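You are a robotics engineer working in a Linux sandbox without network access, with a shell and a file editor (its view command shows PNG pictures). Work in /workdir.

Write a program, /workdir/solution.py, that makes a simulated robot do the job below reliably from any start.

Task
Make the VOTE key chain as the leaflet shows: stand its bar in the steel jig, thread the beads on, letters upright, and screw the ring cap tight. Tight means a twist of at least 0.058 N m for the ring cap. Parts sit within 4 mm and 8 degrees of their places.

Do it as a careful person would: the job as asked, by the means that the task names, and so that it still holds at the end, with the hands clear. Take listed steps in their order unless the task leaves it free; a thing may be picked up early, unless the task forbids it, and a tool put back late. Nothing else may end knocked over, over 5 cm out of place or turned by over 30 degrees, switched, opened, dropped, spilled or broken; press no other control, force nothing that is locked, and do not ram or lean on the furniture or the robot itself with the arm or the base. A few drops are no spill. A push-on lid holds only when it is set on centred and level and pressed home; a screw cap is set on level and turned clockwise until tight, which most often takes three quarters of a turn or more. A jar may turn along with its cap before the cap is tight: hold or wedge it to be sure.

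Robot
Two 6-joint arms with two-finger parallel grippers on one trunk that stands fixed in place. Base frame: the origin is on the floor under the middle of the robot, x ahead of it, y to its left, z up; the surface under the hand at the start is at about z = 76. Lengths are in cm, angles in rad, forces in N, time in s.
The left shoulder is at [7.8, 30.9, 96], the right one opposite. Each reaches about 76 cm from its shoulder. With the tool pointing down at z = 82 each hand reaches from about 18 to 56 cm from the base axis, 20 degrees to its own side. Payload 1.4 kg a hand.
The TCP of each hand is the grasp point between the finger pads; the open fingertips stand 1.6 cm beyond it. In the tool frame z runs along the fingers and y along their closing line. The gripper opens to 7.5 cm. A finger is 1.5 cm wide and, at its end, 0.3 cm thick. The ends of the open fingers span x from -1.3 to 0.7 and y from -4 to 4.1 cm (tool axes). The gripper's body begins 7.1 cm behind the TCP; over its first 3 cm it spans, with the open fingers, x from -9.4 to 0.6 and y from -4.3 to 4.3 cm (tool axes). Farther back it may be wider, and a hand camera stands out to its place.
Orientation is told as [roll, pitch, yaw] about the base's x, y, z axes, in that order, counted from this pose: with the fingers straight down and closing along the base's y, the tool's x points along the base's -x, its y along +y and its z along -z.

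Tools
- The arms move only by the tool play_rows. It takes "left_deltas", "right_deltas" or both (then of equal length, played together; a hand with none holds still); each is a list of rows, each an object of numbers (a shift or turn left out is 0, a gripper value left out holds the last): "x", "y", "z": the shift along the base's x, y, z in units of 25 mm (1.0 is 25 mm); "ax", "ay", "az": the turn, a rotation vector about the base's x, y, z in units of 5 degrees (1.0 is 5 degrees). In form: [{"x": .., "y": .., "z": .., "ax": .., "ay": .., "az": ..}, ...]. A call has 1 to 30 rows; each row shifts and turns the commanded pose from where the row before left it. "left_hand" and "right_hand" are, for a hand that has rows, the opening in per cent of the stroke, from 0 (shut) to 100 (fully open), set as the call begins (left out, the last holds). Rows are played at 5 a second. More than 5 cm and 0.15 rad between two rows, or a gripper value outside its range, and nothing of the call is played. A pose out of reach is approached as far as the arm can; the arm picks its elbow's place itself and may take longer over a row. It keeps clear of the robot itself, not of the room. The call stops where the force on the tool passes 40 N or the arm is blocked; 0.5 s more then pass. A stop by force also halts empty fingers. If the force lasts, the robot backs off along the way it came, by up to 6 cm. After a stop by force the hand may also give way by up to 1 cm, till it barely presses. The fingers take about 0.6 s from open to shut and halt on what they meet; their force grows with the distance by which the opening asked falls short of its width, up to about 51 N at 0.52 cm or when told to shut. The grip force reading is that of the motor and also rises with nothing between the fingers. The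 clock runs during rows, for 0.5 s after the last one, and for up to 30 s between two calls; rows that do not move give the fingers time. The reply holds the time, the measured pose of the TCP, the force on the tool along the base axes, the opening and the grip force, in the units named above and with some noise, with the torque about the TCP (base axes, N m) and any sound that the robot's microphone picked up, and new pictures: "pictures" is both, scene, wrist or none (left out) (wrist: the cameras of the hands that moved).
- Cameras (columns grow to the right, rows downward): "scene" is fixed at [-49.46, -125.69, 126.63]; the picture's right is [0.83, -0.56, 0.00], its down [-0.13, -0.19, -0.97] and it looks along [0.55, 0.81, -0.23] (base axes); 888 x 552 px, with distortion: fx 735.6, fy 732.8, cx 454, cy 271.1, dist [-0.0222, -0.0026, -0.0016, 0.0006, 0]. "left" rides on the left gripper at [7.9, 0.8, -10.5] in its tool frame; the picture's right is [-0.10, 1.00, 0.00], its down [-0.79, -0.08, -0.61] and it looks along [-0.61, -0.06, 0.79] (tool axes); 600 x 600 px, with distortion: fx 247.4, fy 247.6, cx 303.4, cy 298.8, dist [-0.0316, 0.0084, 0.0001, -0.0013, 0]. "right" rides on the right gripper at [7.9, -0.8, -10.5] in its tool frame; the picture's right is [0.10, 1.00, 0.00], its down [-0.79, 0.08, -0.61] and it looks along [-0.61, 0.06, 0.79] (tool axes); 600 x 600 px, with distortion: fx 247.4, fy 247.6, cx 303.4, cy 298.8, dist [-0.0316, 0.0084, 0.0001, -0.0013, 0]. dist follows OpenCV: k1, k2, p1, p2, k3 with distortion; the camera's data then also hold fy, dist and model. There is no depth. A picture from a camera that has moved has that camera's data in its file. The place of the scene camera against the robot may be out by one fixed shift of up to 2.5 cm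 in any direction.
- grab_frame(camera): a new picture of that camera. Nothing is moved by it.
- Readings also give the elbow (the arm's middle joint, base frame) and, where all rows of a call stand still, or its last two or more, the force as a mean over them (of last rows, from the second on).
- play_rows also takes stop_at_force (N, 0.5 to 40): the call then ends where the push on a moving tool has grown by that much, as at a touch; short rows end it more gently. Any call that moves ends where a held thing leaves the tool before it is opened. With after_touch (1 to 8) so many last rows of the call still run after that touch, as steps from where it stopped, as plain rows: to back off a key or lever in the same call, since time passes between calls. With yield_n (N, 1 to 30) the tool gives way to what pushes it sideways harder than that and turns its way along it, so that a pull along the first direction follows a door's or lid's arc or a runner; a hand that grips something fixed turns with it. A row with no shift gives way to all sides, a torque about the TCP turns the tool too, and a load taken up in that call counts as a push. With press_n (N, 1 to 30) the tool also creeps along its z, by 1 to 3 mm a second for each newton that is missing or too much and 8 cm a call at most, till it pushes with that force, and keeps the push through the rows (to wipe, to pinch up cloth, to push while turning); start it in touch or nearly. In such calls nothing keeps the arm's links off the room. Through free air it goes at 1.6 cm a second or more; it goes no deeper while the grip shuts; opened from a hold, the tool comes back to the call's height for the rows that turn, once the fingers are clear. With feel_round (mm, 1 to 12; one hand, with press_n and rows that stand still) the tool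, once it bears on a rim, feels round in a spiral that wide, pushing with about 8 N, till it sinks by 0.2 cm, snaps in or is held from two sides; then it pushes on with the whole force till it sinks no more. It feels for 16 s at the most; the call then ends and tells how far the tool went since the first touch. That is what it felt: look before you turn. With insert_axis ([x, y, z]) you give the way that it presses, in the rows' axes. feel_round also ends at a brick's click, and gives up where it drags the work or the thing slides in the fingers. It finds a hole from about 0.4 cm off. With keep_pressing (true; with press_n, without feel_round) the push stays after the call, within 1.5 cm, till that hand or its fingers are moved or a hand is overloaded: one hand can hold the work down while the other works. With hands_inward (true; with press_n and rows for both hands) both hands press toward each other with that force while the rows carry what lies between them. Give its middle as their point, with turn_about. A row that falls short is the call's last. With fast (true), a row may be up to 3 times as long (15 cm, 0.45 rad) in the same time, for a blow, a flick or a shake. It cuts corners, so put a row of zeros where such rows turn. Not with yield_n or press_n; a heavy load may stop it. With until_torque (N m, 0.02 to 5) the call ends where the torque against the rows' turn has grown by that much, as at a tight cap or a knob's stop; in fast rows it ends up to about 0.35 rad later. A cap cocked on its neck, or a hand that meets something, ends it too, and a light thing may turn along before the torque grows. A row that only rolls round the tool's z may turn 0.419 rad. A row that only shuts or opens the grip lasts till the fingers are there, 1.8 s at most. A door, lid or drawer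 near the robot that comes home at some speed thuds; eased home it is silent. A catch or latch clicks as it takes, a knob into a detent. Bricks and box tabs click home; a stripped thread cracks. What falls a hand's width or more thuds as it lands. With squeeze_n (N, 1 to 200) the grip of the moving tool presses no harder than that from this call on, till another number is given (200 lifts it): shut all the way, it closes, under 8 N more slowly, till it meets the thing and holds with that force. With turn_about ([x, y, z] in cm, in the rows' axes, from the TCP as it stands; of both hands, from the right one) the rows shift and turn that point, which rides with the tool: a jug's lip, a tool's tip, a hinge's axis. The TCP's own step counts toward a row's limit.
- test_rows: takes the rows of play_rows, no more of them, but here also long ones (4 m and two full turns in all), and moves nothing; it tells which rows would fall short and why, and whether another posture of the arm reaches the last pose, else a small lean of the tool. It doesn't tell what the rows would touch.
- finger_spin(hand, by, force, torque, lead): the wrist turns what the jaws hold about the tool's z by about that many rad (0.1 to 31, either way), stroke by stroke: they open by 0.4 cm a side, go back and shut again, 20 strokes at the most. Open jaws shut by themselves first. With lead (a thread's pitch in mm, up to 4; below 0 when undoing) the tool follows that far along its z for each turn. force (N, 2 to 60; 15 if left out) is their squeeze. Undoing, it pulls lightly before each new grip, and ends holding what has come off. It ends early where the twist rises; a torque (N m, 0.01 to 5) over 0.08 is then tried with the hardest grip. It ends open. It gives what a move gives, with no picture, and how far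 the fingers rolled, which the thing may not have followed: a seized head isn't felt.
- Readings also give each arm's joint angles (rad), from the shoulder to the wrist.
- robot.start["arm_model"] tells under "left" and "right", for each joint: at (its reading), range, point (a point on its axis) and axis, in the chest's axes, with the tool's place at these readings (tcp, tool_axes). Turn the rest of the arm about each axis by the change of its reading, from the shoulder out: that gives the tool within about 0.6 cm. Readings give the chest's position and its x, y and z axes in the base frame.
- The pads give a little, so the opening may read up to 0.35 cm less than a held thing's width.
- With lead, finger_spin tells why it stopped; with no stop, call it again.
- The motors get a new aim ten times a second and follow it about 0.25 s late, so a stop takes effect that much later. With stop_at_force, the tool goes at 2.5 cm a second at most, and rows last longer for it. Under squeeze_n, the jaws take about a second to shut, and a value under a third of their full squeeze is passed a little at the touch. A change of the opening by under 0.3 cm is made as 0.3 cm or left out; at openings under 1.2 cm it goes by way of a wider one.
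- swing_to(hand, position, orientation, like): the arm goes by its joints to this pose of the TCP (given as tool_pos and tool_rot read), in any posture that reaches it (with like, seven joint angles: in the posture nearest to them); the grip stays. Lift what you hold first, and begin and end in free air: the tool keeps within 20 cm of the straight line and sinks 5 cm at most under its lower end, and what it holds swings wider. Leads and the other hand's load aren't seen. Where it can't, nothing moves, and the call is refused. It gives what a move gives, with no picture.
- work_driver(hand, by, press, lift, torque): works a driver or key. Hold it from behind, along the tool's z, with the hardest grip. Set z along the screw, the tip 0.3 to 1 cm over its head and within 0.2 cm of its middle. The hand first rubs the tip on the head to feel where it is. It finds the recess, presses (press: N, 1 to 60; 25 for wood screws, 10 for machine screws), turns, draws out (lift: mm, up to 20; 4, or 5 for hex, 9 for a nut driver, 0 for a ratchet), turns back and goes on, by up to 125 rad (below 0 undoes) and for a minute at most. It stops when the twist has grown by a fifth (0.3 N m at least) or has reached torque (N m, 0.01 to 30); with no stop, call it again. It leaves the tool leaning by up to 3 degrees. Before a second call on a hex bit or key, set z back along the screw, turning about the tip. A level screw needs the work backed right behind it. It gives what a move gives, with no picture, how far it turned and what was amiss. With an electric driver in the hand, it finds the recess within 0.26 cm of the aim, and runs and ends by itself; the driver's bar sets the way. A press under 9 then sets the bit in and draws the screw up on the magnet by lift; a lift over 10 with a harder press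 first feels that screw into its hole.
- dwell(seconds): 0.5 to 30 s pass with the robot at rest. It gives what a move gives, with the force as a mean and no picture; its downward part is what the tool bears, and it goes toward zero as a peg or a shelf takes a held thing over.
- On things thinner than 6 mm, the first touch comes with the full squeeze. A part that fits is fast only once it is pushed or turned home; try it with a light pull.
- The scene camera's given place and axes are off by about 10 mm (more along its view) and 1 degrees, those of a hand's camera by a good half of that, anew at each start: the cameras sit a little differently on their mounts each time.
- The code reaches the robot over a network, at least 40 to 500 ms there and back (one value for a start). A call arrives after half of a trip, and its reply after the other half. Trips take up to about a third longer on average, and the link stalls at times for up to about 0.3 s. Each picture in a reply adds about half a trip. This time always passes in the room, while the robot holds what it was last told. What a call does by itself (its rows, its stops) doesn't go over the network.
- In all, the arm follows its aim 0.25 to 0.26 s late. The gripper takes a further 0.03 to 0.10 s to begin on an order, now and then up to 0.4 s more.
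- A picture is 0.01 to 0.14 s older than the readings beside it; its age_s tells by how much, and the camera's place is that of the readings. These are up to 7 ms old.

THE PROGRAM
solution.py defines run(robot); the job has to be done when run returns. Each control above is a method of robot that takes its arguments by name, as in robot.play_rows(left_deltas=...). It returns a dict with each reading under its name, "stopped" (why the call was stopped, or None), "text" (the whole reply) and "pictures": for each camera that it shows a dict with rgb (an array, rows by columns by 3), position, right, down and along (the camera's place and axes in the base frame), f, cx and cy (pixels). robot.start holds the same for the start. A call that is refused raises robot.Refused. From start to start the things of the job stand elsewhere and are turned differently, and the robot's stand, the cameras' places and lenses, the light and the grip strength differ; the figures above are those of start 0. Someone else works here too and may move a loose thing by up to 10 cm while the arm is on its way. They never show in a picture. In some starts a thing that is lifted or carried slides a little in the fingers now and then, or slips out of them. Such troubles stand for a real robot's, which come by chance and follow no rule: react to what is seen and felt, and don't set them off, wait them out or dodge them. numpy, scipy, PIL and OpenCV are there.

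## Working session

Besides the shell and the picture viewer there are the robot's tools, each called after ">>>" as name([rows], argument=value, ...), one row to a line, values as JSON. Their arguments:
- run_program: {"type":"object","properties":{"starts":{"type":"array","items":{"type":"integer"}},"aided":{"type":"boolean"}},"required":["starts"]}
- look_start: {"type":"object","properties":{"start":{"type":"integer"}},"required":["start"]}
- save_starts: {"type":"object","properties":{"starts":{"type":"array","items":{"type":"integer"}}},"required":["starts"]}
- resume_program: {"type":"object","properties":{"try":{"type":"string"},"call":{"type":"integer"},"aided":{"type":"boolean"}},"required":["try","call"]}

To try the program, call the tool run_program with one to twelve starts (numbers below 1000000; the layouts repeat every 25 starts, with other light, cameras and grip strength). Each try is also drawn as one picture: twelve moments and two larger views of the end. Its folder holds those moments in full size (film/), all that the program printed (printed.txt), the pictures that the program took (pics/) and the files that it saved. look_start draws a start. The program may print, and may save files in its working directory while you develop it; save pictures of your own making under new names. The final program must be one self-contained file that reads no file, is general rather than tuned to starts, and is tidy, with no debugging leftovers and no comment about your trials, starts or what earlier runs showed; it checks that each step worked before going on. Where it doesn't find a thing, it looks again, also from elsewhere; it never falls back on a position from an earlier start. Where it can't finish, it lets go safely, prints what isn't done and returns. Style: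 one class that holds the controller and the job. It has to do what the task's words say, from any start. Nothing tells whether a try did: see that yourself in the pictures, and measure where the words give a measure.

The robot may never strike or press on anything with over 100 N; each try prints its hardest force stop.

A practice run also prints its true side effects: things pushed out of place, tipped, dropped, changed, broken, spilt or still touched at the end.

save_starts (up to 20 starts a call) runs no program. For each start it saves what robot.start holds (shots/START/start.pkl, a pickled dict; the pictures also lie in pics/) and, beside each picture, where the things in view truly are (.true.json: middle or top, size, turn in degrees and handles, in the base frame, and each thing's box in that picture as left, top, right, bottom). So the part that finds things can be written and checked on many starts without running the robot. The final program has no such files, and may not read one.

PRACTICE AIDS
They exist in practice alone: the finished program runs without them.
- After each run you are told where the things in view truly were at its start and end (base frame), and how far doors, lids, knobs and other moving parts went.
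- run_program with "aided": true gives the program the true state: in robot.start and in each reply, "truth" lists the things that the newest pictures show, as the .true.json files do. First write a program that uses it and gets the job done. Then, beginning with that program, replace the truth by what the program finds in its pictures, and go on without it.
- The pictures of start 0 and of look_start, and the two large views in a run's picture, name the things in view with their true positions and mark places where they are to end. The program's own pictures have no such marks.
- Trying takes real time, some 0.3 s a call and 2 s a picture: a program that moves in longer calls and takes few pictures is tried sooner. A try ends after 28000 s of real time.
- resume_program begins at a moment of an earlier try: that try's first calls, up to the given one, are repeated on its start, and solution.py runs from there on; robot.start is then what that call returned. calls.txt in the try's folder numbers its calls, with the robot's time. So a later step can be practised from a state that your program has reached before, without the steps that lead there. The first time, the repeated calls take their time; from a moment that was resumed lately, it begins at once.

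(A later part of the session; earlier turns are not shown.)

View /workdir/tmp/a.jpg

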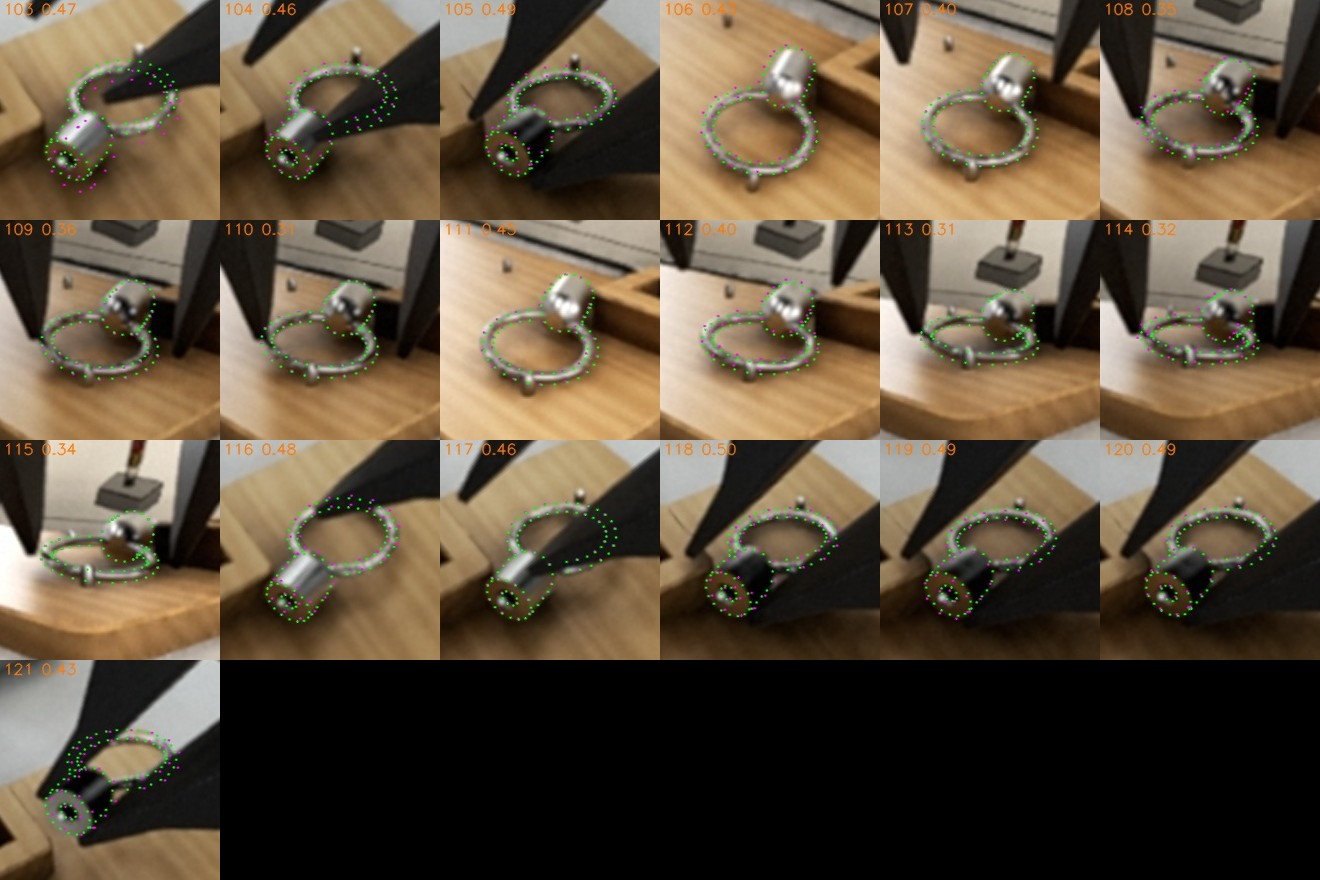

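```bash
cd /workdir; wc -l dev/p*.py; cat solution.py
```

```text
   303 dev/p1.py
   380 dev/p2.py
   193 dev/p2b.py
   194 dev/p3.py
   281 dev/p4.py
   172 dev/p5.py
   195 dev/p6.py
   269 dev/p7.py
  1987 total
import sys; sys.path.insert(0,'/workdir/dev')
from wrap import *
@guarded
def run(robot):
    j=fresh(robot)
    for _ in range(4):
        if j.tried(j.work): break
        j.tried(j.recover)
    j.tried(j.stand_clear); print('mounted',len(j.mounted),'tight',j.tight)
```

```bash
cd /workdir/dev; cat p1.py
```

```text
"""Assembles the VOTE key chain: bar into the jig, six beads on, ring cap screwed tight.

Lengths are in cm and angles in rad. A pose is a 4 x 4 matrix in the base frame.
"""
import collections
import functools
import itertools
from types import SimpleNamespace as Record

import cv2
import numpy as np
from scipy import ndimage, stats
from scipy.sparse import csgraph
from scipy.spatial import distance
from scipy.spatial.transform import Rotation

HANDS = ("right", "left")
OTHER = {"right": "left", "left": "right"}
SIDE = {"right": -1.0, "left": 1.0}
UP = np.array([0.0, 0.0, 1.0])
DOWN = np.diag([-1.0, 1.0, -1.0])
rad = np.radians
norm = np.linalg.norm

# The arms: link lengths, the wrist's centre in the tool frame and the joints' ranges.
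UPPER_ARM, FOREARM, FOREARM_BEND, WRIST_LINK, SHOULDER_OUT = 26.4, 25.225, 0.2402, 7.4, 2.0
WRIST = np.array([-4.42, 0.0, -16.63])
JOINT_LOW = np.array([-1.7, -1.536, 0.52, -1.536, -1.536, -2.059])
JOINT_HIGH = np.array([1.7, 2.059, 3.054, 1.536, 1.536, 2.059])
# Near full stretch the elbow's angle changes fast, so the room that it has left counts for less.
LOW_WEIGHT = np.array([1.0, 1.0, 0.35, 1.0, 1.0, 1.0])
# About how far each joint moves the hand for a radian.
LEVERS = np.array([55.0, 55.0, 45.0, 25.0, 20.0, 12.0])
# Boxes (middle, size) that cover the robot's own body: the plate and the arms' pedestals on it.
BODY = [((4.0, 0.0, 82.1), (25.0, 90.0, 5.2)), ((6.0, 30.0, 90.0), (11.5, 11.5, 14.0)), ((6.0, -30.0, 90.0), (11.5, 11.5, 14.0))]
# How far an arm's errors may go: six joint offsets, and its camera's turn and shift.
ARM_ERROR = np.r_[rad([1.2, 0.7, 0.6, 2.0, 1.5, 2.5]), rad([0.5] * 3), [0.6] * 3]
ARM_NOISE = np.r_[rad([0.1] * 3), [0.06] * 3]
# A finger in the tool frame: z, its back edge's x, its front edge's x and its thickness there.
FINGER = np.array([[1.6, -0.45, 0.55, 0.3], [1.0, -0.85, 0.8, 0.4], [0.0, -1.6, 0.85, 0.55], [-1.3, -2.5, 0.95, 0.85],
                   [-4.8, -5.2, 1.25, 2.5], [-6.2, -9.4, 1.3, 2.5]])
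# The gripper's stroke; its first touch, its squeeze and its squeeze for screwing (N); the twist (N m) of a tight cap.
STROKE, TOUCH, SQUEEZE, FIRM, TWIST = 7.5, 5.0, 35.0, 50.0, 0.08
# How high the hand arrives over a part and over the cap's ring, and a part over its mate.
HOVER, RING_HOVER, APPROACH = 4.5, 3.5, 2.0
BEADS = ["first round", "E", "T", "O", "V", "last round"]
ORDER = ["bar"] + BEADS + ["cap"]
TABLE = 76.0
BENCH, TILE = ((28.0, -42.0), (68.0, 42.0)), 5.2
# Where the right and the left hand look from at first: x, y, z, and yaw and pitch in degrees.
SCAN = [((36, -30, 97, 0, 20), (34, 30, 97, 0, 20)), ((43, -24, 95, 60, 10), (42, 22, 95, -65, 12)),
        ((41, -32, 94, -20, 3), (41, 4, 95, -20, 25)), ((41, -16, 94, 5, 8), (40, 16, 94, -10, 5)),
        ((41, -2, 95, 20, 22), (41, 30, 94, 25, 3)), ((39, 8, 95, 70, 30), (33, 40, 95, -35, 40)),
        ((34, -20, 95, -25, 40), (38, 20, 96, 35, 35))]


# ---------------------------------------------------------------- geometry

def rot(vector):
    return cv2.Rodrigues(np.asarray(vector, float))[0]


def rotvec(R):
    return Rotation.from_matrix(R).as_rotvec()


def rx(angle):
    return rot([angle, 0.0, 0.0])


def ry(angle):
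    return rot([0.0, angle, 0.0])


def rz(angle):
    return rot([0.0, 0.0, angle])


def pose(R=None, p=(0.0, 0.0, 0.0)):
    T = np.eye(4)
    if R is not None:
        T[:3, :3] = R
    T[:3, 3] = p
    return T


def inv(T):
    return pose(T[:3, :3].T, -T[:3, :3].T @ T[:3, 3])


def apply(T, points):
    return np.asarray(points, float) @ T[:3, :3].T + T[:3, 3]


def unit(v):
    return v / (norm(v, axis=-1, keepdims=True) + 1e-12)


def shifted(T, by):
    return pose(T[:3, :3], T[:3, 3] + by)


def nudged(T, step):
    """T turned about its own origin by step[:3] and shifted by step[3:]."""
    return pose(rot(step[:3]) @ T[:3, :3], T[:3, 3] + step[3:])


def between(A, B):
    """The step that nudges A onto B."""
    return np.r_[rotvec(B[:3, :3] @ A[:3, :3].T), B[:3, 3] - A[:3, 3]]


def aim(yaw, pitch):
    """The tool's axes, leaning by pitch from straight down with its fingers toward yaw."""
    return rz(yaw) @ ry(-pitch) @ DOWN


def wrap(angle, period=2 * np.pi):
    return (angle + period / 2) % period - period / 2


def heading(v):
    return np.arctan2(v[1], v[0])


def dip(v):
    return np.arcsin(-unit(v)[2])


def angle_between(a, b):
    return np.arccos(np.clip(unit(a) @ unit(b), -1.0, 1.0))


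def turn_onto(a, b):
    """The smallest rotation that takes direction a to direction b."""
    return rot(unit(np.cross(a, b)) * angle_between(a, b))


# ---------------------------------------------------------------- the arms

def shoulder(hand):
    return np.array([6.0, 30.0 * SIDE[hand], 96.0])


def joints_for(T, hand):
    """The joint angles that put the tool at T, or None beyond the arm's length."""
    wrist = apply(T, WRIST) - shoulder(hand)
    swing = heading(wrist)
    M = rz(-swing) @ T[:3, :3] @ DOWN
    slope = np.pi + np.arctan2(M[0, 2], M[2, 2])
    out = np.hypot(wrist[0], wrist[1]) - SHOULDER_OUT - WRIST_LINK * np.sin(slope)
    up = wrist[2] - WRIST_LINK * np.cos(slope)
    cosine = (out ** 2 + up ** 2 - UPPER_ARM ** 2 - FOREARM ** 2) / (2 * UPPER_ARM * FOREARM)
    if abs(cosine) > 1:
        return None
    bend = np.arccos(cosine)
    lift = np.arctan2(out, up) - np.arctan2(FOREARM * np.sin(bend), UPPER_ARM + FOREARM * cosine)
    elbow = bend + FOREARM_BEND
    return np.array([swing, lift, elbow, slope - lift - elbow,
                     np.arcsin(np.clip(-M[1, 2], -1, 1)), -np.arctan2(M[1, 0], M[1, 1])])


def arm_chain(q, hand):
    """The shoulder, elbow, forearm's end and wrist centre, and the tool's pose, at these joint angles."""
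    Z = rz(q[0])
    slopes = np.array([np.pi / 2, q[1], q[1] + q[2] - FOREARM_BEND, q[1] + q[2] + q[3]])
    lengths = np.array([SHOULDER_OUT, UPPER_ARM, FOREARM, WRIST_LINK])
    links = np.c_[lengths * np.sin(slopes), np.zeros(4), lengths * np.cos(slopes)]
    points = shoulder(hand) + np.cumsum(links, axis=0) @ Z.T
    R = Z @ ry(slopes[3] - np.pi) @ rx(q[4]) @ rz(-q[5]) @ DOWN
    return points, pose(R, points[3] - R @ WRIST)


def joint_error(q, hand, error):
    """What the joints truly stand beyond their readings: their offsets, and their sag under the arm's weight."""
    (root, elbow, forearm, wrist), T = arm_chain(q, hand)
    palm, slope = apply(T, [-4.4, 0.0, -11.0]), q[1] + q[2] + q[3]
    out, side = np.array([np.cos(q[0]), np.sin(q[0]), 0.0]), np.array([-np.sin(q[0]), np.cos(q[0]), 0.0])
    shoulder_sag = 0.0033 * (elbow - root) + 0.0015 * (forearm - root) + 0.0022 * (wrist - root) + 0.0026 * (palm - root)
    pitch_sag = 0.028 * (palm - forearm) + 0.024 * (wrist - forearm)
    side_sag = 0.056 * (palm - wrist) @ side * np.cos(slope)
    return error[:6] + rad([0.0, shoulder_sag @ out, 0.0, pitch_sag @ out, side_sag, 0.0])


def reading_pose(reply, hand):
    return pose(Rotation.from_euler("xyz", reply[hand + "_tool_rot"]).as_matrix() @ DOWN, reply[hand + "_tool_pos"])


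# ---------------------------------------------------------------- cameras

def camera_pose(picture):
    u, _, v = np.linalg.svd(np.array([picture["right"], picture["down"], picture["along"]], float).T)
    return pose(u @ v, picture["position"])


def lens_of(picture):
    K = np.array([[picture["f"], 0, picture["cx"]], [0, picture.get("fy", picture["f"]), picture["cy"]], [0, 0, 1.0]])
    return K, np.array(picture.get("dist", np.zeros(5)), float)


def to_pixels(view, local):
    """Pixels of points given in the camera's frame; points behind it land far outside the picture."""
    K, (k1, k2, p1, p2, _) = view.lens
    depth = np.maximum(local[..., 2], 1e-3)
    x, y = np.clip(local[..., 0] / depth, -3, 3), np.clip(local[..., 1] / depth, -3, 3)
    r2 = x * x + y * y
    radial = 1 + r2 * (k1 + k2 * r2)
    u = x * radial + 2 * p1 * x * y + p2 * (r2 + 2 * x * x)
    v = y * radial + 2 * p2 * x * y + p1 * (r2 + 2 * y * y)
    return np.stack([K[0, 0] * u + K[0, 2], K[1, 1] * v + K[1, 2]], axis=-1)


def project(view, points):
    return to_pixels(view, (np.asarray(points, float) - view.T[:3, 3]) @ view.T[:3, :3])


def rays(view, pixels):
    """Unit rays through pixels, in the camera's frame."""
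    flat = cv2.undistortPoints(np.asarray(pixels, float).reshape(-1, 1, 2), *view.lens)[:, 0]
    return unit(np.c_[flat, np.ones(len(flat))])


def sample(image, pixels):
    """The image's values at any array of pixels, read between them; 0 outside."""
    flat = pixels.reshape(-1, 2).astype(np.float32)
    count = len(flat)
    flat = np.pad(flat, ((0, -count % 256), (0, 0))).reshape(-1, 256, 2)
    values = cv2.remap(image, flat, None, cv2.INTER_LINEAR)
    return values.reshape((-1,) + image.shape[2:])[:count].reshape(pixels.shape[:-1] + image.shape[2:])


def find_features(view):
    sift = cv2.SIFT_create(1300, contrastThreshold=0.015, enable_precise_upscale=True)
    grey = cv2.cvtColor(view.rgb, cv2.COLOR_RGB2GRAY)
    points, descriptors = sift.detectAndCompute(grey, cv2.erode(np.uint8(view.clear > 0.5), np.ones((19, 19))))
    if len(points) < 8:
        return None
    return rays(view, [k.pt for k in points]), np.sqrt(descriptors / descriptors.sum(1, keepdims=True))


def match_features(a, b):
    """The rays of the features that two views share, or None where they share too few."""
    if a.features is None or b.features is None or norm(a.T[:3, 3] - b.T[:3, 3]) < 1.5:
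        return None
    alike = a.features[1] @ b.features[1].T
    rows, best, back = np.arange(len(alike)), alike.argmax(1), alike.argmax(0)
    first = alike[rows, best]
    alike[rows, best] = 0
    good = (back[best] == rows) & (1 - first < 0.6 * (1 - alike.max(1)))
    return (a.features[0][good], b.features[0][best[good]]) if good.sum() >= 12 else None


def epipolar(Ta, Tb, rays_a, rays_b):
    """By how many pixels paired rays miss each other, and how nudging either camera changes that."""
    a, b, base = rays_a @ Ta[:3, :3].T, rays_b @ Tb[:3, :3].T, Tb[:3, 3] - Ta[:3, 3]
    normal, ta, bt = np.cross(a, b), np.cross(base, a), np.cross(b, base)
    scale = np.sqrt((ta ** 2).sum(1) + (bt ** 2).sum(1) + 1e-4)[:, None]
    miss = (normal @ base)[:, None] / scale
    by_shift = (normal - miss * (np.cross(a, ta) + np.cross(bt, b)) / scale) / scale
    return 250 * miss[:, 0], 250 * np.hstack([np.cross(a, bt) / scale, -by_shift, np.cross(b, ta) / scale, by_shift])


def robust_normal(miss, slope, spread):
    """Normal equations that discount misses well over spread."""
    weight = 1 / (1 + (miss / spread) ** 2) ** 2 / (2 * spread) ** 2
    return slope.T @ (slope * weight[:, None]), slope.T @ (weight * miss)


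def expected_camera(view, error):
    """Where an arm with these errors holds the camera of a view."""
    tool = arm_chain(view.q + joint_error(view.q, view.hand, error), view.hand)[1]
    return tool @ nudged(view.mount, error[6:])


def adjust(views, pairs, errors, spreads):
    """Bundle adjustment: refines the views' poses and both arms' errors, in place."""
    count, size = len(views), len(ARM_ERROR)
    start = {hand: 6 * count + size * k for k, hand in enumerate(HANDS)}
    slopes = []
    for view in views:
        expected = expected_camera(view, errors[view.hand])
        tried = [between(expected, expected_camera(view, errors[view.hand] + 1e-4 * e)) / 1e-4 for e in np.eye(size)]
        slopes.append(np.hstack([np.eye(6), -np.array(tried).T]))
    for spread in spreads:
        H, g = np.zeros((6 * count + 2 * size,) * 2), np.zeros(6 * count + 2 * size)
        for i, j, rays_i, rays_j in pairs:
            block, pull = robust_normal(*epipolar(views[i].T, views[j].T, rays_i, rays_j), spread)
            at = np.r_[6 * i:6 * i + 6, 6 * j:6 * j + 6]
            H[np.ix_(at, at)] += block
            g[at] += pull
        for i, (view, J) in enumerate(zip(views, slopes)):
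            at = np.r_[6 * i:6 * i + 6, start[view.hand]:start[view.hand] + size]
            H[np.ix_(at, at)] += J.T @ (J / ARM_NOISE[:, None] ** 2)
            g[at] += J.T @ (between(expected_camera(view, errors[view.hand]), view.T) / ARM_NOISE ** 2)
        for hand in HANDS:
            at = np.arange(start[hand], start[hand] + size)
            H[at, at] += ARM_ERROR ** -2
            g[at] += errors[hand] / ARM_ERROR ** 2
        step = -np.linalg.solve(H, g)
        for i, view in enumerate(views):
            view.T = nudged(view.T, step[6 * i:6 * i + 6])
        for hand in HANDS:
            errors[hand] = errors[hand] + step[start[hand]:start[hand] + size]
```

```bash
cd /workdir/dev; cat p2.py
```

```text
# ---------------------------------------------------------------- the parts
# A bead's frame lies in its middle with z up its hole, the bar's and the cap's under their feet with the ring in
# the xz plane, and the board's and the jig's in the middle of their tops with x along them.

CUBE, BALL, BALL_HALF, BORE, SINK = 0.85, 0.9, 0.7, 0.26, 0.06
BOARD, JIG, SOCKET, SOCKET_DEPTH = (25.0, 10.0, 0.8), (8.0, 6.0, 2.2), 0.66, 1.4
LEAFLET, LEAFLET_LEAN, BLOCK, BLOCK_AT = (42.0, 30.4), rad(18), (3.3, 3.3, 1.2), (-9.8, -2.6, 0.0)
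PEGS = [(x, y, 0.0) for x in (9.8, 3.4, -3.0) for y in (-2.6, 2.6)] + [(-9.8, 2.6, 0.0)]
FOOT, BAR_LENGTH, SHAFT = (1.2, 1.2, 2.4), 12.8, 0.2
BARREL, BARREL_LENGTH, DOME, RING, RING_HEIGHT, WIRE = 0.64, 1.1, 0.92, 1.35, 2.8, 0.13
# How far the cap sinks over the bar's tip by itself, how much farther when screwed, and how much a turn.
CAP_MOUTH, THREAD, PITCH = 0.52, 0.33, 0.085
# Tightening the cap turns the beads a little clockwise with it, so the cubes go on this far ahead of square.
AHEAD = rad(2.0)
# Boxes (middle, size) that cover each kind of part.
SOLIDS = {"cube": [((0, 0, 0), (1.7, 1.7, 1.7))], "jig": [((0, 0, -JIG[2] / 2), JIG)],
          "round": [((0, 0, 0), (1.6, 1.6, 0.8)), ((0, 0, 0), (1.1, 1.1, 1.4))],
          "bar": [((0, 0, FOOT[2] / 2), FOOT), ((0, 0, BAR_LENGTH / 2), (0.5, 0.5, BAR_LENGTH))],
          "cap": [((0, 0, 0.7), (1.3, 1.3, 1.4)), ((0, 0, RING_HEIGHT), (3.0, 0.25, 3.0))]}
# The letters' outlines, anticlockwise, and whether they are lighter (1) or darker (-1) than their beads.
OVAL = np.array([(np.cos(a), np.sin(a)) for a in np.arange(12) * np.pi / 6])
LETTERS = {
    "T": (1, [[(-.15, -.6), (.15, -.6), (.15, .26), (.5, .26), (.5, .6), (-.5, .6), (-.5, .26), (-.15, .26)]]),
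    "V": (1, [[(-.15, -.6), (.15, -.6), (.56, .6), (.26, .6), (0, -.23), (-.26, .6), (-.56, .6)]]),
    "E": (-1, [[(-.38, -.55), (.4, -.55), (.4, -.33), (-.13, -.33), (-.13, -.11), (.33, -.11), (.33, .11),
                (-.13, .11), (-.13, .33), (.4, .33), (.4, .55), (-.38, .55)]]),
    "O": (-1, [OVAL * 0.58, OVAL[::-1] * 0.35])}


def kind_of(name):
    return "cube" if name in LETTERS else name.split()[-1]


def half_height(bead):
    return CUBE if bead in LETTERS else BALL_HALF


def seat_height(name):
    """How high a part's frame lies over the bar's underside once it is put on."""
    if name not in BEADS:
        return {"bar": 0.0, "cap": BAR_LENGTH - CAP_MOUTH}[name]
    return FOOT[2] + sum(2 * half_height(below) for below in BEADS[:BEADS.index(name)]) + half_height(name)


def body_of(name, T):
    """The middle of a part's thickest piece."""
    return apply(T, SOLIDS[kind_of(name)][0][0])


def corners_of(name):
    signs = np.array(list(itertools.product((-0.5, 0.5), (-0.5, 0.5), np.linspace(-0.5, 0.5, 5))))
    return np.vstack([signs * size + centre for centre, size in SOLIDS[kind_of(name)]])


# A model is a function of the eye's place in the part's frame. It gives the edges seen from there, as rows of
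# point, direction, weight of "lighter on its left" and weight of "an edge either way".

def edge(a, b, gap, light=0.0, plain=1.0):
    a, b = np.asarray(a, float), np.asarray(b, float)
    count = max(1, round(norm(b - a) / gap))
    along = (np.arange(count)[:, None] + 0.5) / count
    return np.hstack([a + along * (b - a), np.tile(np.r_[(b - a) / count, light, plain], (count, 1))])


def outline(points, gap, light=0.0, plain=1.0):
    return np.vstack([edge(a, b, gap, light, plain) for a, b in zip(points, np.roll(points, -1, axis=0))])


def circle(centre, axis, radius, count, light=0.0, plain=1.0):
    """A circle, anticlockwise as seen from where axis points."""
    axis = unit(np.asarray(axis, float))
    u = unit(np.cross(axis, [0.31, 0.83, 0.47]))
    v = np.cross(axis, u)
    angles = np.arange(count)[:, None] * 2 * np.pi / count
    spokes, ways = np.cos(angles) * u + np.sin(angles) * v, np.cos(angles) * v - np.sin(angles) * u
    return np.hstack([centre + radius * spokes, ways * radius * 2 * np.pi / count, np.tile([light, plain], (count, 1))])


def box_edges(eye, centre, size, gap, rim=(0.0, 1.0), brim=(0.0, 0.4), rounding=0.0):
    """A box's edges, with one pair of weights for its outline and one for edges between two faces in view."""
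    half, centre, rows = np.array(size) / 2, np.array(centre, float), []
    for k, (i, j) in enumerate(((1, 2), (2, 0), (0, 1))):
        for si, sj in itertools.product((-1, 1), repeat=2):
            seen = int(si * (eye[i] - centre[i]) > half[i]) + int(sj * (eye[j] - centre[j]) > half[j])
            if seen:
                middle, way = centre.copy(), np.eye(3)[k] * (half[k] - 2 * rounding)
                middle[[i, j]] += si * (half[i] - 0.3 * rounding), sj * (half[j] - 0.3 * rounding)
                inside = centre + (seen == 2) * half[2] * UP
                way *= 1 if np.cross(way, inside - middle) @ (eye - middle) > 0 else -1
                weights = rim if seen == 1 else (0.0, brim[1]) if k == 2 else brim
                rows.append(edge(middle - way, middle + way, gap, *weights))
    return rows


def rod_edges(eye, low, high, radius, gap):
    """The two sides of a round rod on the z axis."""
    side = radius * unit(np.cross(UP, eye))
    return [edge(s * side + low * UP, s * side + high * UP, gap) for s in (-1, 1)]


@functools.cache
def cube_faces(letter):
    """Each face's normal and the edges of what is on it."""
    light, loops = LETTERS[letter]
    faces = [(s * UP, circle(s * (CUBE - SINK) * UP, s * UP, BORE, 10, -1.5, 0.0)) for s in (-1, 1)]
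    for k in range(4):
        R = rz(k * np.pi / 2)
        strokes = [outline(np.c_[np.full(len(loop), CUBE), loop] @ R.T, 0.2, light, 0.0) for loop in loops]
        faces.append((R[:, 0], np.vstack(strokes)))
    return faces


def blank_model(eye):
    return np.vstack(box_edges(eye, (0, 0, 0), [2 * CUBE] * 3, 0.28, rounding=0.13))


def cube_model(letter, eye):
    faces = [rows for normal, rows in cube_faces(letter) if normal @ unit(eye - CUBE * normal) > 0.2]
    return np.vstack(faces + [blank_model(eye)])


def lump_model(eye):
    return circle(np.zeros(3), eye, 0.93, 20)


def round_model(eye):
    rim = circle(np.zeros(3), eye, BALL, 32)
    rows = [rim[np.abs(rim[:, 2]) < BALL_HALF]]
    for s in (-1, 1):
        flat = circle(s * BALL_HALF * UP, s * UP, np.sqrt(BALL ** 2 - BALL_HALF ** 2), 16)
        rows.append(flat[(flat[:, :2] @ eye[:2] + flat[:, 2] * eye[2]) * np.sign(s * eye[2]) < 0])
        if s * unit(eye)[2] > 0.25:
            rows.append(circle(s * (BALL_HALF - SINK) * UP, s * UP, BORE, 12, -2.0, 0.0))
    return np.vstack(rows)


def cap_model(eye):
    wire = circle(RING_HEIGHT * UP, (0, 1, 0), RING, 28)
    wire = wire[wire[:, 2] > RING_HEIGHT - RING + 0.1]
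    rows = rod_edges(eye, 0.05, BARREL_LENGTH, BARREL, 0.25)
    for s in (-1, 1):
        side = wire.copy()
        side[:, :3] += s * WIRE * unit(np.cross(wire[:, 3:6], eye - wire[:, :3]))
        side[:, 7] = 0.7
        rows.append(side)
    rim, dome = circle(np.zeros(3), UP, BARREL - 0.02, 16), circle(DOME * UP, eye - DOME * UP, BARREL, 16)
    rows += [rim if eye[2] < 0 else rim[rim[:, :2] @ eye[:2] > 0], dome[dome[:, 2] > DOME + 0.05]]
    if unit(eye)[2] < -0.25:
        rows.append(circle(0.05 * UP, -UP, 0.22, 8, -1.0, 0.0))
    return np.vstack(rows)


def bar_model(hidden, eye, covered=FOOT[2]):
    """The bar with its foot hidden up to that height, and its shaft up to covered."""
    rows = rod_edges(eye, covered + 0.2, BAR_LENGTH - 0.15, SHAFT, 0.4)
    tip = circle((BAR_LENGTH - SHAFT) * UP, eye - BAR_LENGTH * UP, SHAFT, 12, 0.0, 2.0)
    rows.append(tip[tip[:, 2] > BAR_LENGTH - SHAFT])
    if hidden < FOOT[2]:
        size = (FOOT[0], FOOT[1], FOOT[2] - hidden)
        rows += box_edges(eye, (0, 0, (hidden + FOOT[2]) / 2), size, 0.2, (-0.9, 0.1), (0.0, 0.1), 0.04)
    return np.vstack(rows)


def stack_model(beads, covered, eye):
    """The bar's upper end and, counting for less, the beads near it: pairs of model and pose on the bar."""
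    rows = [bar_model(FOOT[2], eye, covered)]
    for model, T in beads:
        part = model(apply(inv(T), eye))
        rows.append(np.c_[apply(T, part[:, :3]), part[:, 3:6] @ T[:3, :3].T, 0.3 * part[:, 6:]])
    return np.vstack(rows)


def jig_model(eye, empty=True):
    rows = box_edges(eye, (0, 0, -JIG[2] / 2), JIG, 0.5, brim=(0.0, 1.0), rounding=0.12)
    rows = [part for part in rows if part[:, 2].max() > -0.2]
    square = SOCKET * np.array([(1, 1, 0), (-1, 1, 0), (-1, -1, 0), (1, -1, 0)])
    return np.vstack(rows + [outline(square, 0.25, -1.5, 0.5)] * empty)


def board_model(eye):
    return np.vstack(box_edges(eye, (0, 0, -BOARD[2] / 2), BOARD, 0.6, (-0.5, 0.5), (1.0, 0.0), 0.1))


def block_model(eye):
    return np.vstack(box_edges(eye, BLOCK_AT + BLOCK[2] / 2 * UP, BLOCK, 0.4, brim=(0.0, 1.0), rounding=0.12))


def leaflet_model(eye):
    """The sheet and its dark picture, in a frame on its foot with x toward its back."""
    half, height = LEAFLET[0] / 2, LEAFLET[1]
    sheet = [(0, half, 0.4), (0, -half, 0.4), (0, -half, height), (0, half, height)]
    picture = [(0, -5.45, 1.7), (0, -14.55, 1.7), (0, -14.55, 8.4), (0, -5.45, 8.4)]
    return np.vstack([outline(sheet, 1.5, 0.0, 0.3), outline(picture, 0.6, -1.0, 0.0)])


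def model_of(name):
    if name in LETTERS:
        return functools.partial(cube_model, name)
    return {"round": round_model, "cap": cap_model, "jig": jig_model, "bar": functools.partial(bar_model, 0.0)}[kind_of(name)]


# ---------------------------------------------------------------- fitting models to pictures

LOOSE, SLIDING = (0.5, 0.5, 0.5, 0.8, 0.8, 0.8), (0.0, 0.0, 0.3, 0.8, 0.8, 0.0)


def sight_axes(view, place):
    """The directions to the right, downward and away, as a view shows a place."""
    away = unit(place - view.T[:3, 3])
    right = unit(np.cross(view.T[:3, 1], away))
    return np.array([right, np.cross(away, right), away])


def extent(model, view, T):
    """The middle and the radius of a model, in its own frame."""
    points = model(apply(inv(T), view.T[:3, 3]))[:, :3]
    middle = (points.min(0) + points.max(0)) / 2
    return middle, norm(points - middle, axis=1).max()


def close_up(view, centre, reach, blur):
    """A view's surroundings of centre, squarely seen, as a field of edge directions blurred by blur."""
    eye = view.T[:3, 3]
    far = norm(centre - eye)
    pixel = far / view.lens[0][0, 0]
    step = max(blur / 1.5, pixel / 1.6)
    x, y, z = sight_axes(view, centre)
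    grid = np.arange(-int(reach / step), int(reach / step) + 1) * step
    pixels = project(view, centre + grid[None, :, None] * x + grid[:, None, None] * y).astype(np.float32)
    source = view.rgb if step < 1.2 * pixel else cv2.GaussianBlur(view.rgb, (0, 0), 0.5 * step / pixel)
    image = cv2.remap(source, pixels, None, cv2.INTER_CUBIC).astype(np.float32)
    clear = cv2.remap(view.clear, pixels, None, cv2.INTER_NEAREST)
    clear = cv2.erode(clear, np.ones((3, 3), np.uint8))
    if clear.mean() < 0.15:
        return None
    soft = max(0.45 * blur, 0.45 * pixel)
    image /= image[clear > 0].mean() + 10
    spread = np.hypot(soft, pixel) / step
    image = cv2.GaussianBlur(image, (0, 0), soft / step) - cv2.GaussianBlur(image, (0, 0), 2.3 * spread)
    gx, gy = (cv2.Sobel(image, cv2.CV_32F, *order, scale=0.31 * spread) for order in ((1, 0), (0, 1)))
    xx, yy, xy = (cv2.transform(a * b, np.full((1, 3), 1 / 3)) for a, b in ((gx, gx), (gy, gy), (gx, gy)))
    strength = np.sqrt(xx + yy) + 1e-6
    lx, ly = (cv2.transform(g, np.array([[0.3, 0.5, 0.2]])) for g in (gx, gy))
    plain, signed = clear / (strength * (strength + 0.12)), clear / (np.hypot(lx, ly) + 0.2)
    field = cv2.merge([(xx - yy) * plain, 2 * xy * plain, lx * signed, ly * signed])
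    if blur > pixel:
        field = cv2.GaussianBlur(field, (0, 0), 0.6 * blur / step)
    return Record(field=field, clear=clear, eye=eye, axes=np.array([x, y, z]), focal=far / step,
                  middle=(len(grid) - 1) / 2, weight=1 / (far + 5))


def agreement(model, patches, T, Rs, ps):
    """How well the model agrees with the close-ups, from about -1 to 1, at each of many poses near T."""
    total, mass = np.zeros(len(ps)), 1e-9
    for patch in patches:
        rows = model(apply(inv(T), patch.eye))
        local = (apply(T, rows[:, :3]) - patch.eye) @ patch.axes.T
        way = rows[:, 3:6] @ (patch.axes @ T[:3, :3]).T
        flat = way[:, :2] - way[:, 2:] * local[:, :2] / local[:, 2:]
        length = norm(flat, axis=1) + 1e-9
        nx, ny = flat[:, 1] / length, -flat[:, 0] / length
        mix = np.c_[rows[:, 7] * (nx * nx - ny * ny), rows[:, 7] * 2 * nx * ny, rows[:, 6] * nx, rows[:, 6] * ny]
        spots = np.float32(rows[:, :3]) @ np.float32(patch.axes @ Rs).transpose(0, 2, 1)
        spots += np.float32((ps - patch.eye) @ patch.axes.T)[:, None]
        pixels = spots[..., :2] * (np.float32(patch.focal) / spots[..., 2:]) + np.float32(patch.middle)
        values = cv2.remap(patch.field, pixels, None, cv2.INTER_LINEAR)
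        total += patch.weight * (values.reshape(len(ps), -1) @ np.float32(mix * length[:, None]).ravel())
        seen = sample(patch.clear, local[:, :2] * patch.focal / local[:, 2:] + patch.middle)
        mass += patch.weight * (length * (np.abs(rows[:, 6]) + rows[:, 7])) @ (0.15 + 0.85 * seen)
    return total / mass


def close_ups(views, centre, reach, blur):
    return [patch for view in views if (patch := close_up(view, centre, reach, blur))]


def fit(model, views, T, sway=LOOSE, blurs=(0.2, 0.1, 0.05), trust=0.012):
    """The model's pose near T and its agreement there; sway tells how far it may well be turned and shifted from T."""
    pivot, size = extent(model, views[0], T)
    random, mean, weights = np.random.default_rng(0), np.zeros(6), np.log(16.5 / np.arange(1, 17))
    weights /= weights.sum()

    def poses(tries):
        steps = np.atleast_2d(tries) * sway
        Rs = Rotation.from_rotvec(steps[:, :3]).as_matrix() @ T[:3, :3]
        return Rs, apply(T, pivot) + steps[:, 3:] - Rs @ pivot

    found, patches = T, []
    for blur in blurs:
        patches = close_ups(views, apply(found, pivot), 1.15 * size + 4 * blur + 0.3, blur)
        cover = np.diag(np.minimum(1.0, np.repeat([0.9 * blur / size, 0.8 * blur], 3) / (np.array(sway) + 1e-9)) ** 2)
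        for _ in range(9 if blur == blurs[-1] else 6):
            steps = random.standard_normal((32, 6)) @ np.linalg.cholesky(cover + 1e-10 * np.eye(6)).T
            steps = np.vstack([steps, -steps])
            doubt = trust * np.log1p(((mean + steps) ** 2).sum(1) / 3)
            best = steps[np.argsort(doubt - agreement(model, patches, found, *poses(mean + steps)))[:len(weights)]]
            mean, cover = mean + weights @ best, 0.35 * cover + 0.65 * (best.T * weights) @ best
            found = pose(*(part[0] for part in poses(mean)))
    return found, agreement(model, patches, found, *poses(mean))[0]


def track(model, view, T, shifts, trust=0.0):
    """The best shift of a model from T, within two given shifts either way, and its agreement there."""
    middle, size = extent(model, view, T)
    coarse, fine = (close_ups([view], apply(T, middle), 1.15 * size + 1.4, blur) for blur in (0.1, 0.05))
    best = np.zeros(2)
    for patches, line, weight in ((coarse + fine, np.linspace(-1, 1, 25), trust), (fine, np.linspace(-0.12, 0.12, 13), 0.0)):
        tries = best + np.array(list(itertools.product(line, line)))
        scores = agreement(model, patches, T, np.broadcast_to(T[:3, :3], (len(tries), 3, 3)), T[:3, 3] + tries @ shifts)
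        k = np.argmax(scores - 0.1 * (tries ** 2).sum(1) - weight * np.log1p((norm(tries @ shifts, axis=1) / 0.15) ** 2))
        best = tries[k]
    return best @ shifts, scores[k]


def misplacement(view, mark, across, upward):
    """The shift that makes a view show a mark just where it is thought to be, or None if it doesn't show it."""
    right, down, _ = sight_axes(view, apply(mark.T, mark.point))
    shift, score = track(mark.model, view, mark.T, np.array([across * right, upward * down]))
    return -shift if score > 0.19 + 0.17 * norm(shift) else None


def masked(view, points):
    """The view without what lies within the outline of these points."""
    clear = cv2.fillConvexPoly(view.clear.copy(), cv2.convexHull(np.int32(np.round(project(view, points)))), 0)
    return Record(**dict(vars(view), clear=clear))


def best_of(model, views, centre, turns, shifts, blur, keep, pivot=(0, 0, 0), reach=3.0):
    """The few best poses that have one of these rotations and the pivot at one of these shifts from centre."""
    patches, found = close_ups(views, centre, reach, blur), []
    for R in turns:
        T = pose(R, centre - R @ pivot)
        scores = agreement(model, patches, T, np.broadcast_to(R, (len(shifts), 3, 3)), T[:3, 3] + shifts)
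        found.append((scores.max(), shifted(T, shifts[scores.argmax()])))
    return [T for _, T in sorted(found, key=lambda pair: -pair[0])[:keep]]


def grid_of(reach, step, heights=(0.0,)):
    line = np.arange(-reach, reach + 1e-6, step)
    return np.array(list(itertools.product(line, line, heights)))


def views_of(views, centre, count, reach=1.0):
    """The nearest views that show centre unhidden, from sides as different as there are."""
    ring = centre + reach * np.vstack([np.zeros(3), np.eye(3)[:2], -np.eye(3)[:2]])
    options = [view for view in views if sample(view.clear, project(view, ring)).mean() > 0.7]
    chosen = []
    while options and len(chosen) < count:
        def cost(view):
            sight = view.T[:3, 3] - centre
            apart = min([angle_between(sight, other.T[:3, 3] - centre) for other in chosen] + [0.5])
            return np.log(norm(sight)) - apart + 2 * max(0.0, 0.45 - unit(sight)[2])
        chosen.append(options.pop(int(np.argmin([cost(view) for view in options]))))
    return chosen


def plan_view(views, low, high, height, step, share=0.5):
    """The plane at this height from above (rows along x), white balanced, and the place of each of its pixels."""
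    xs, ys = np.arange(low[0], high[0], step), np.arange(low[1], high[1], step)
    places = np.stack(np.broadcast_arrays(xs[:, None], ys[None, :], height), axis=-1)
    layers, merits = [], []
    for view in views:
        pixels = project(view, places).astype(np.float32)
        sight = view.T[:3, 3] - places
        far = norm(sight, axis=-1)
        merit = cv2.remap(view.clear, pixels, None, cv2.INTER_NEAREST) * (sight[..., 2] / far) ** 3 / far ** 2
        layers.append(cv2.remap(view.rgb, pixels, None, cv2.INTER_LINEAR) / white_of(view))
        merits.append(np.float32(merit))
    merits = np.array(merits)
    merits = np.where(merits >= share * merits.max(0), merits, 0) + 1e-12
    return sum(layer * merit[..., None] for layer, merit in zip(layers, merits)) / merits.sum(0)[..., None], places


def white_of(view):
    """The colour that the bench and the leaflet have in a view."""
    colours = view.rgb[::6, ::6][view.clear[::6, ::6] > 0].astype(np.float32)
    light = colours.min(1)
    return np.median(colours[light >= np.percentile(light, 70)], axis=0)
```

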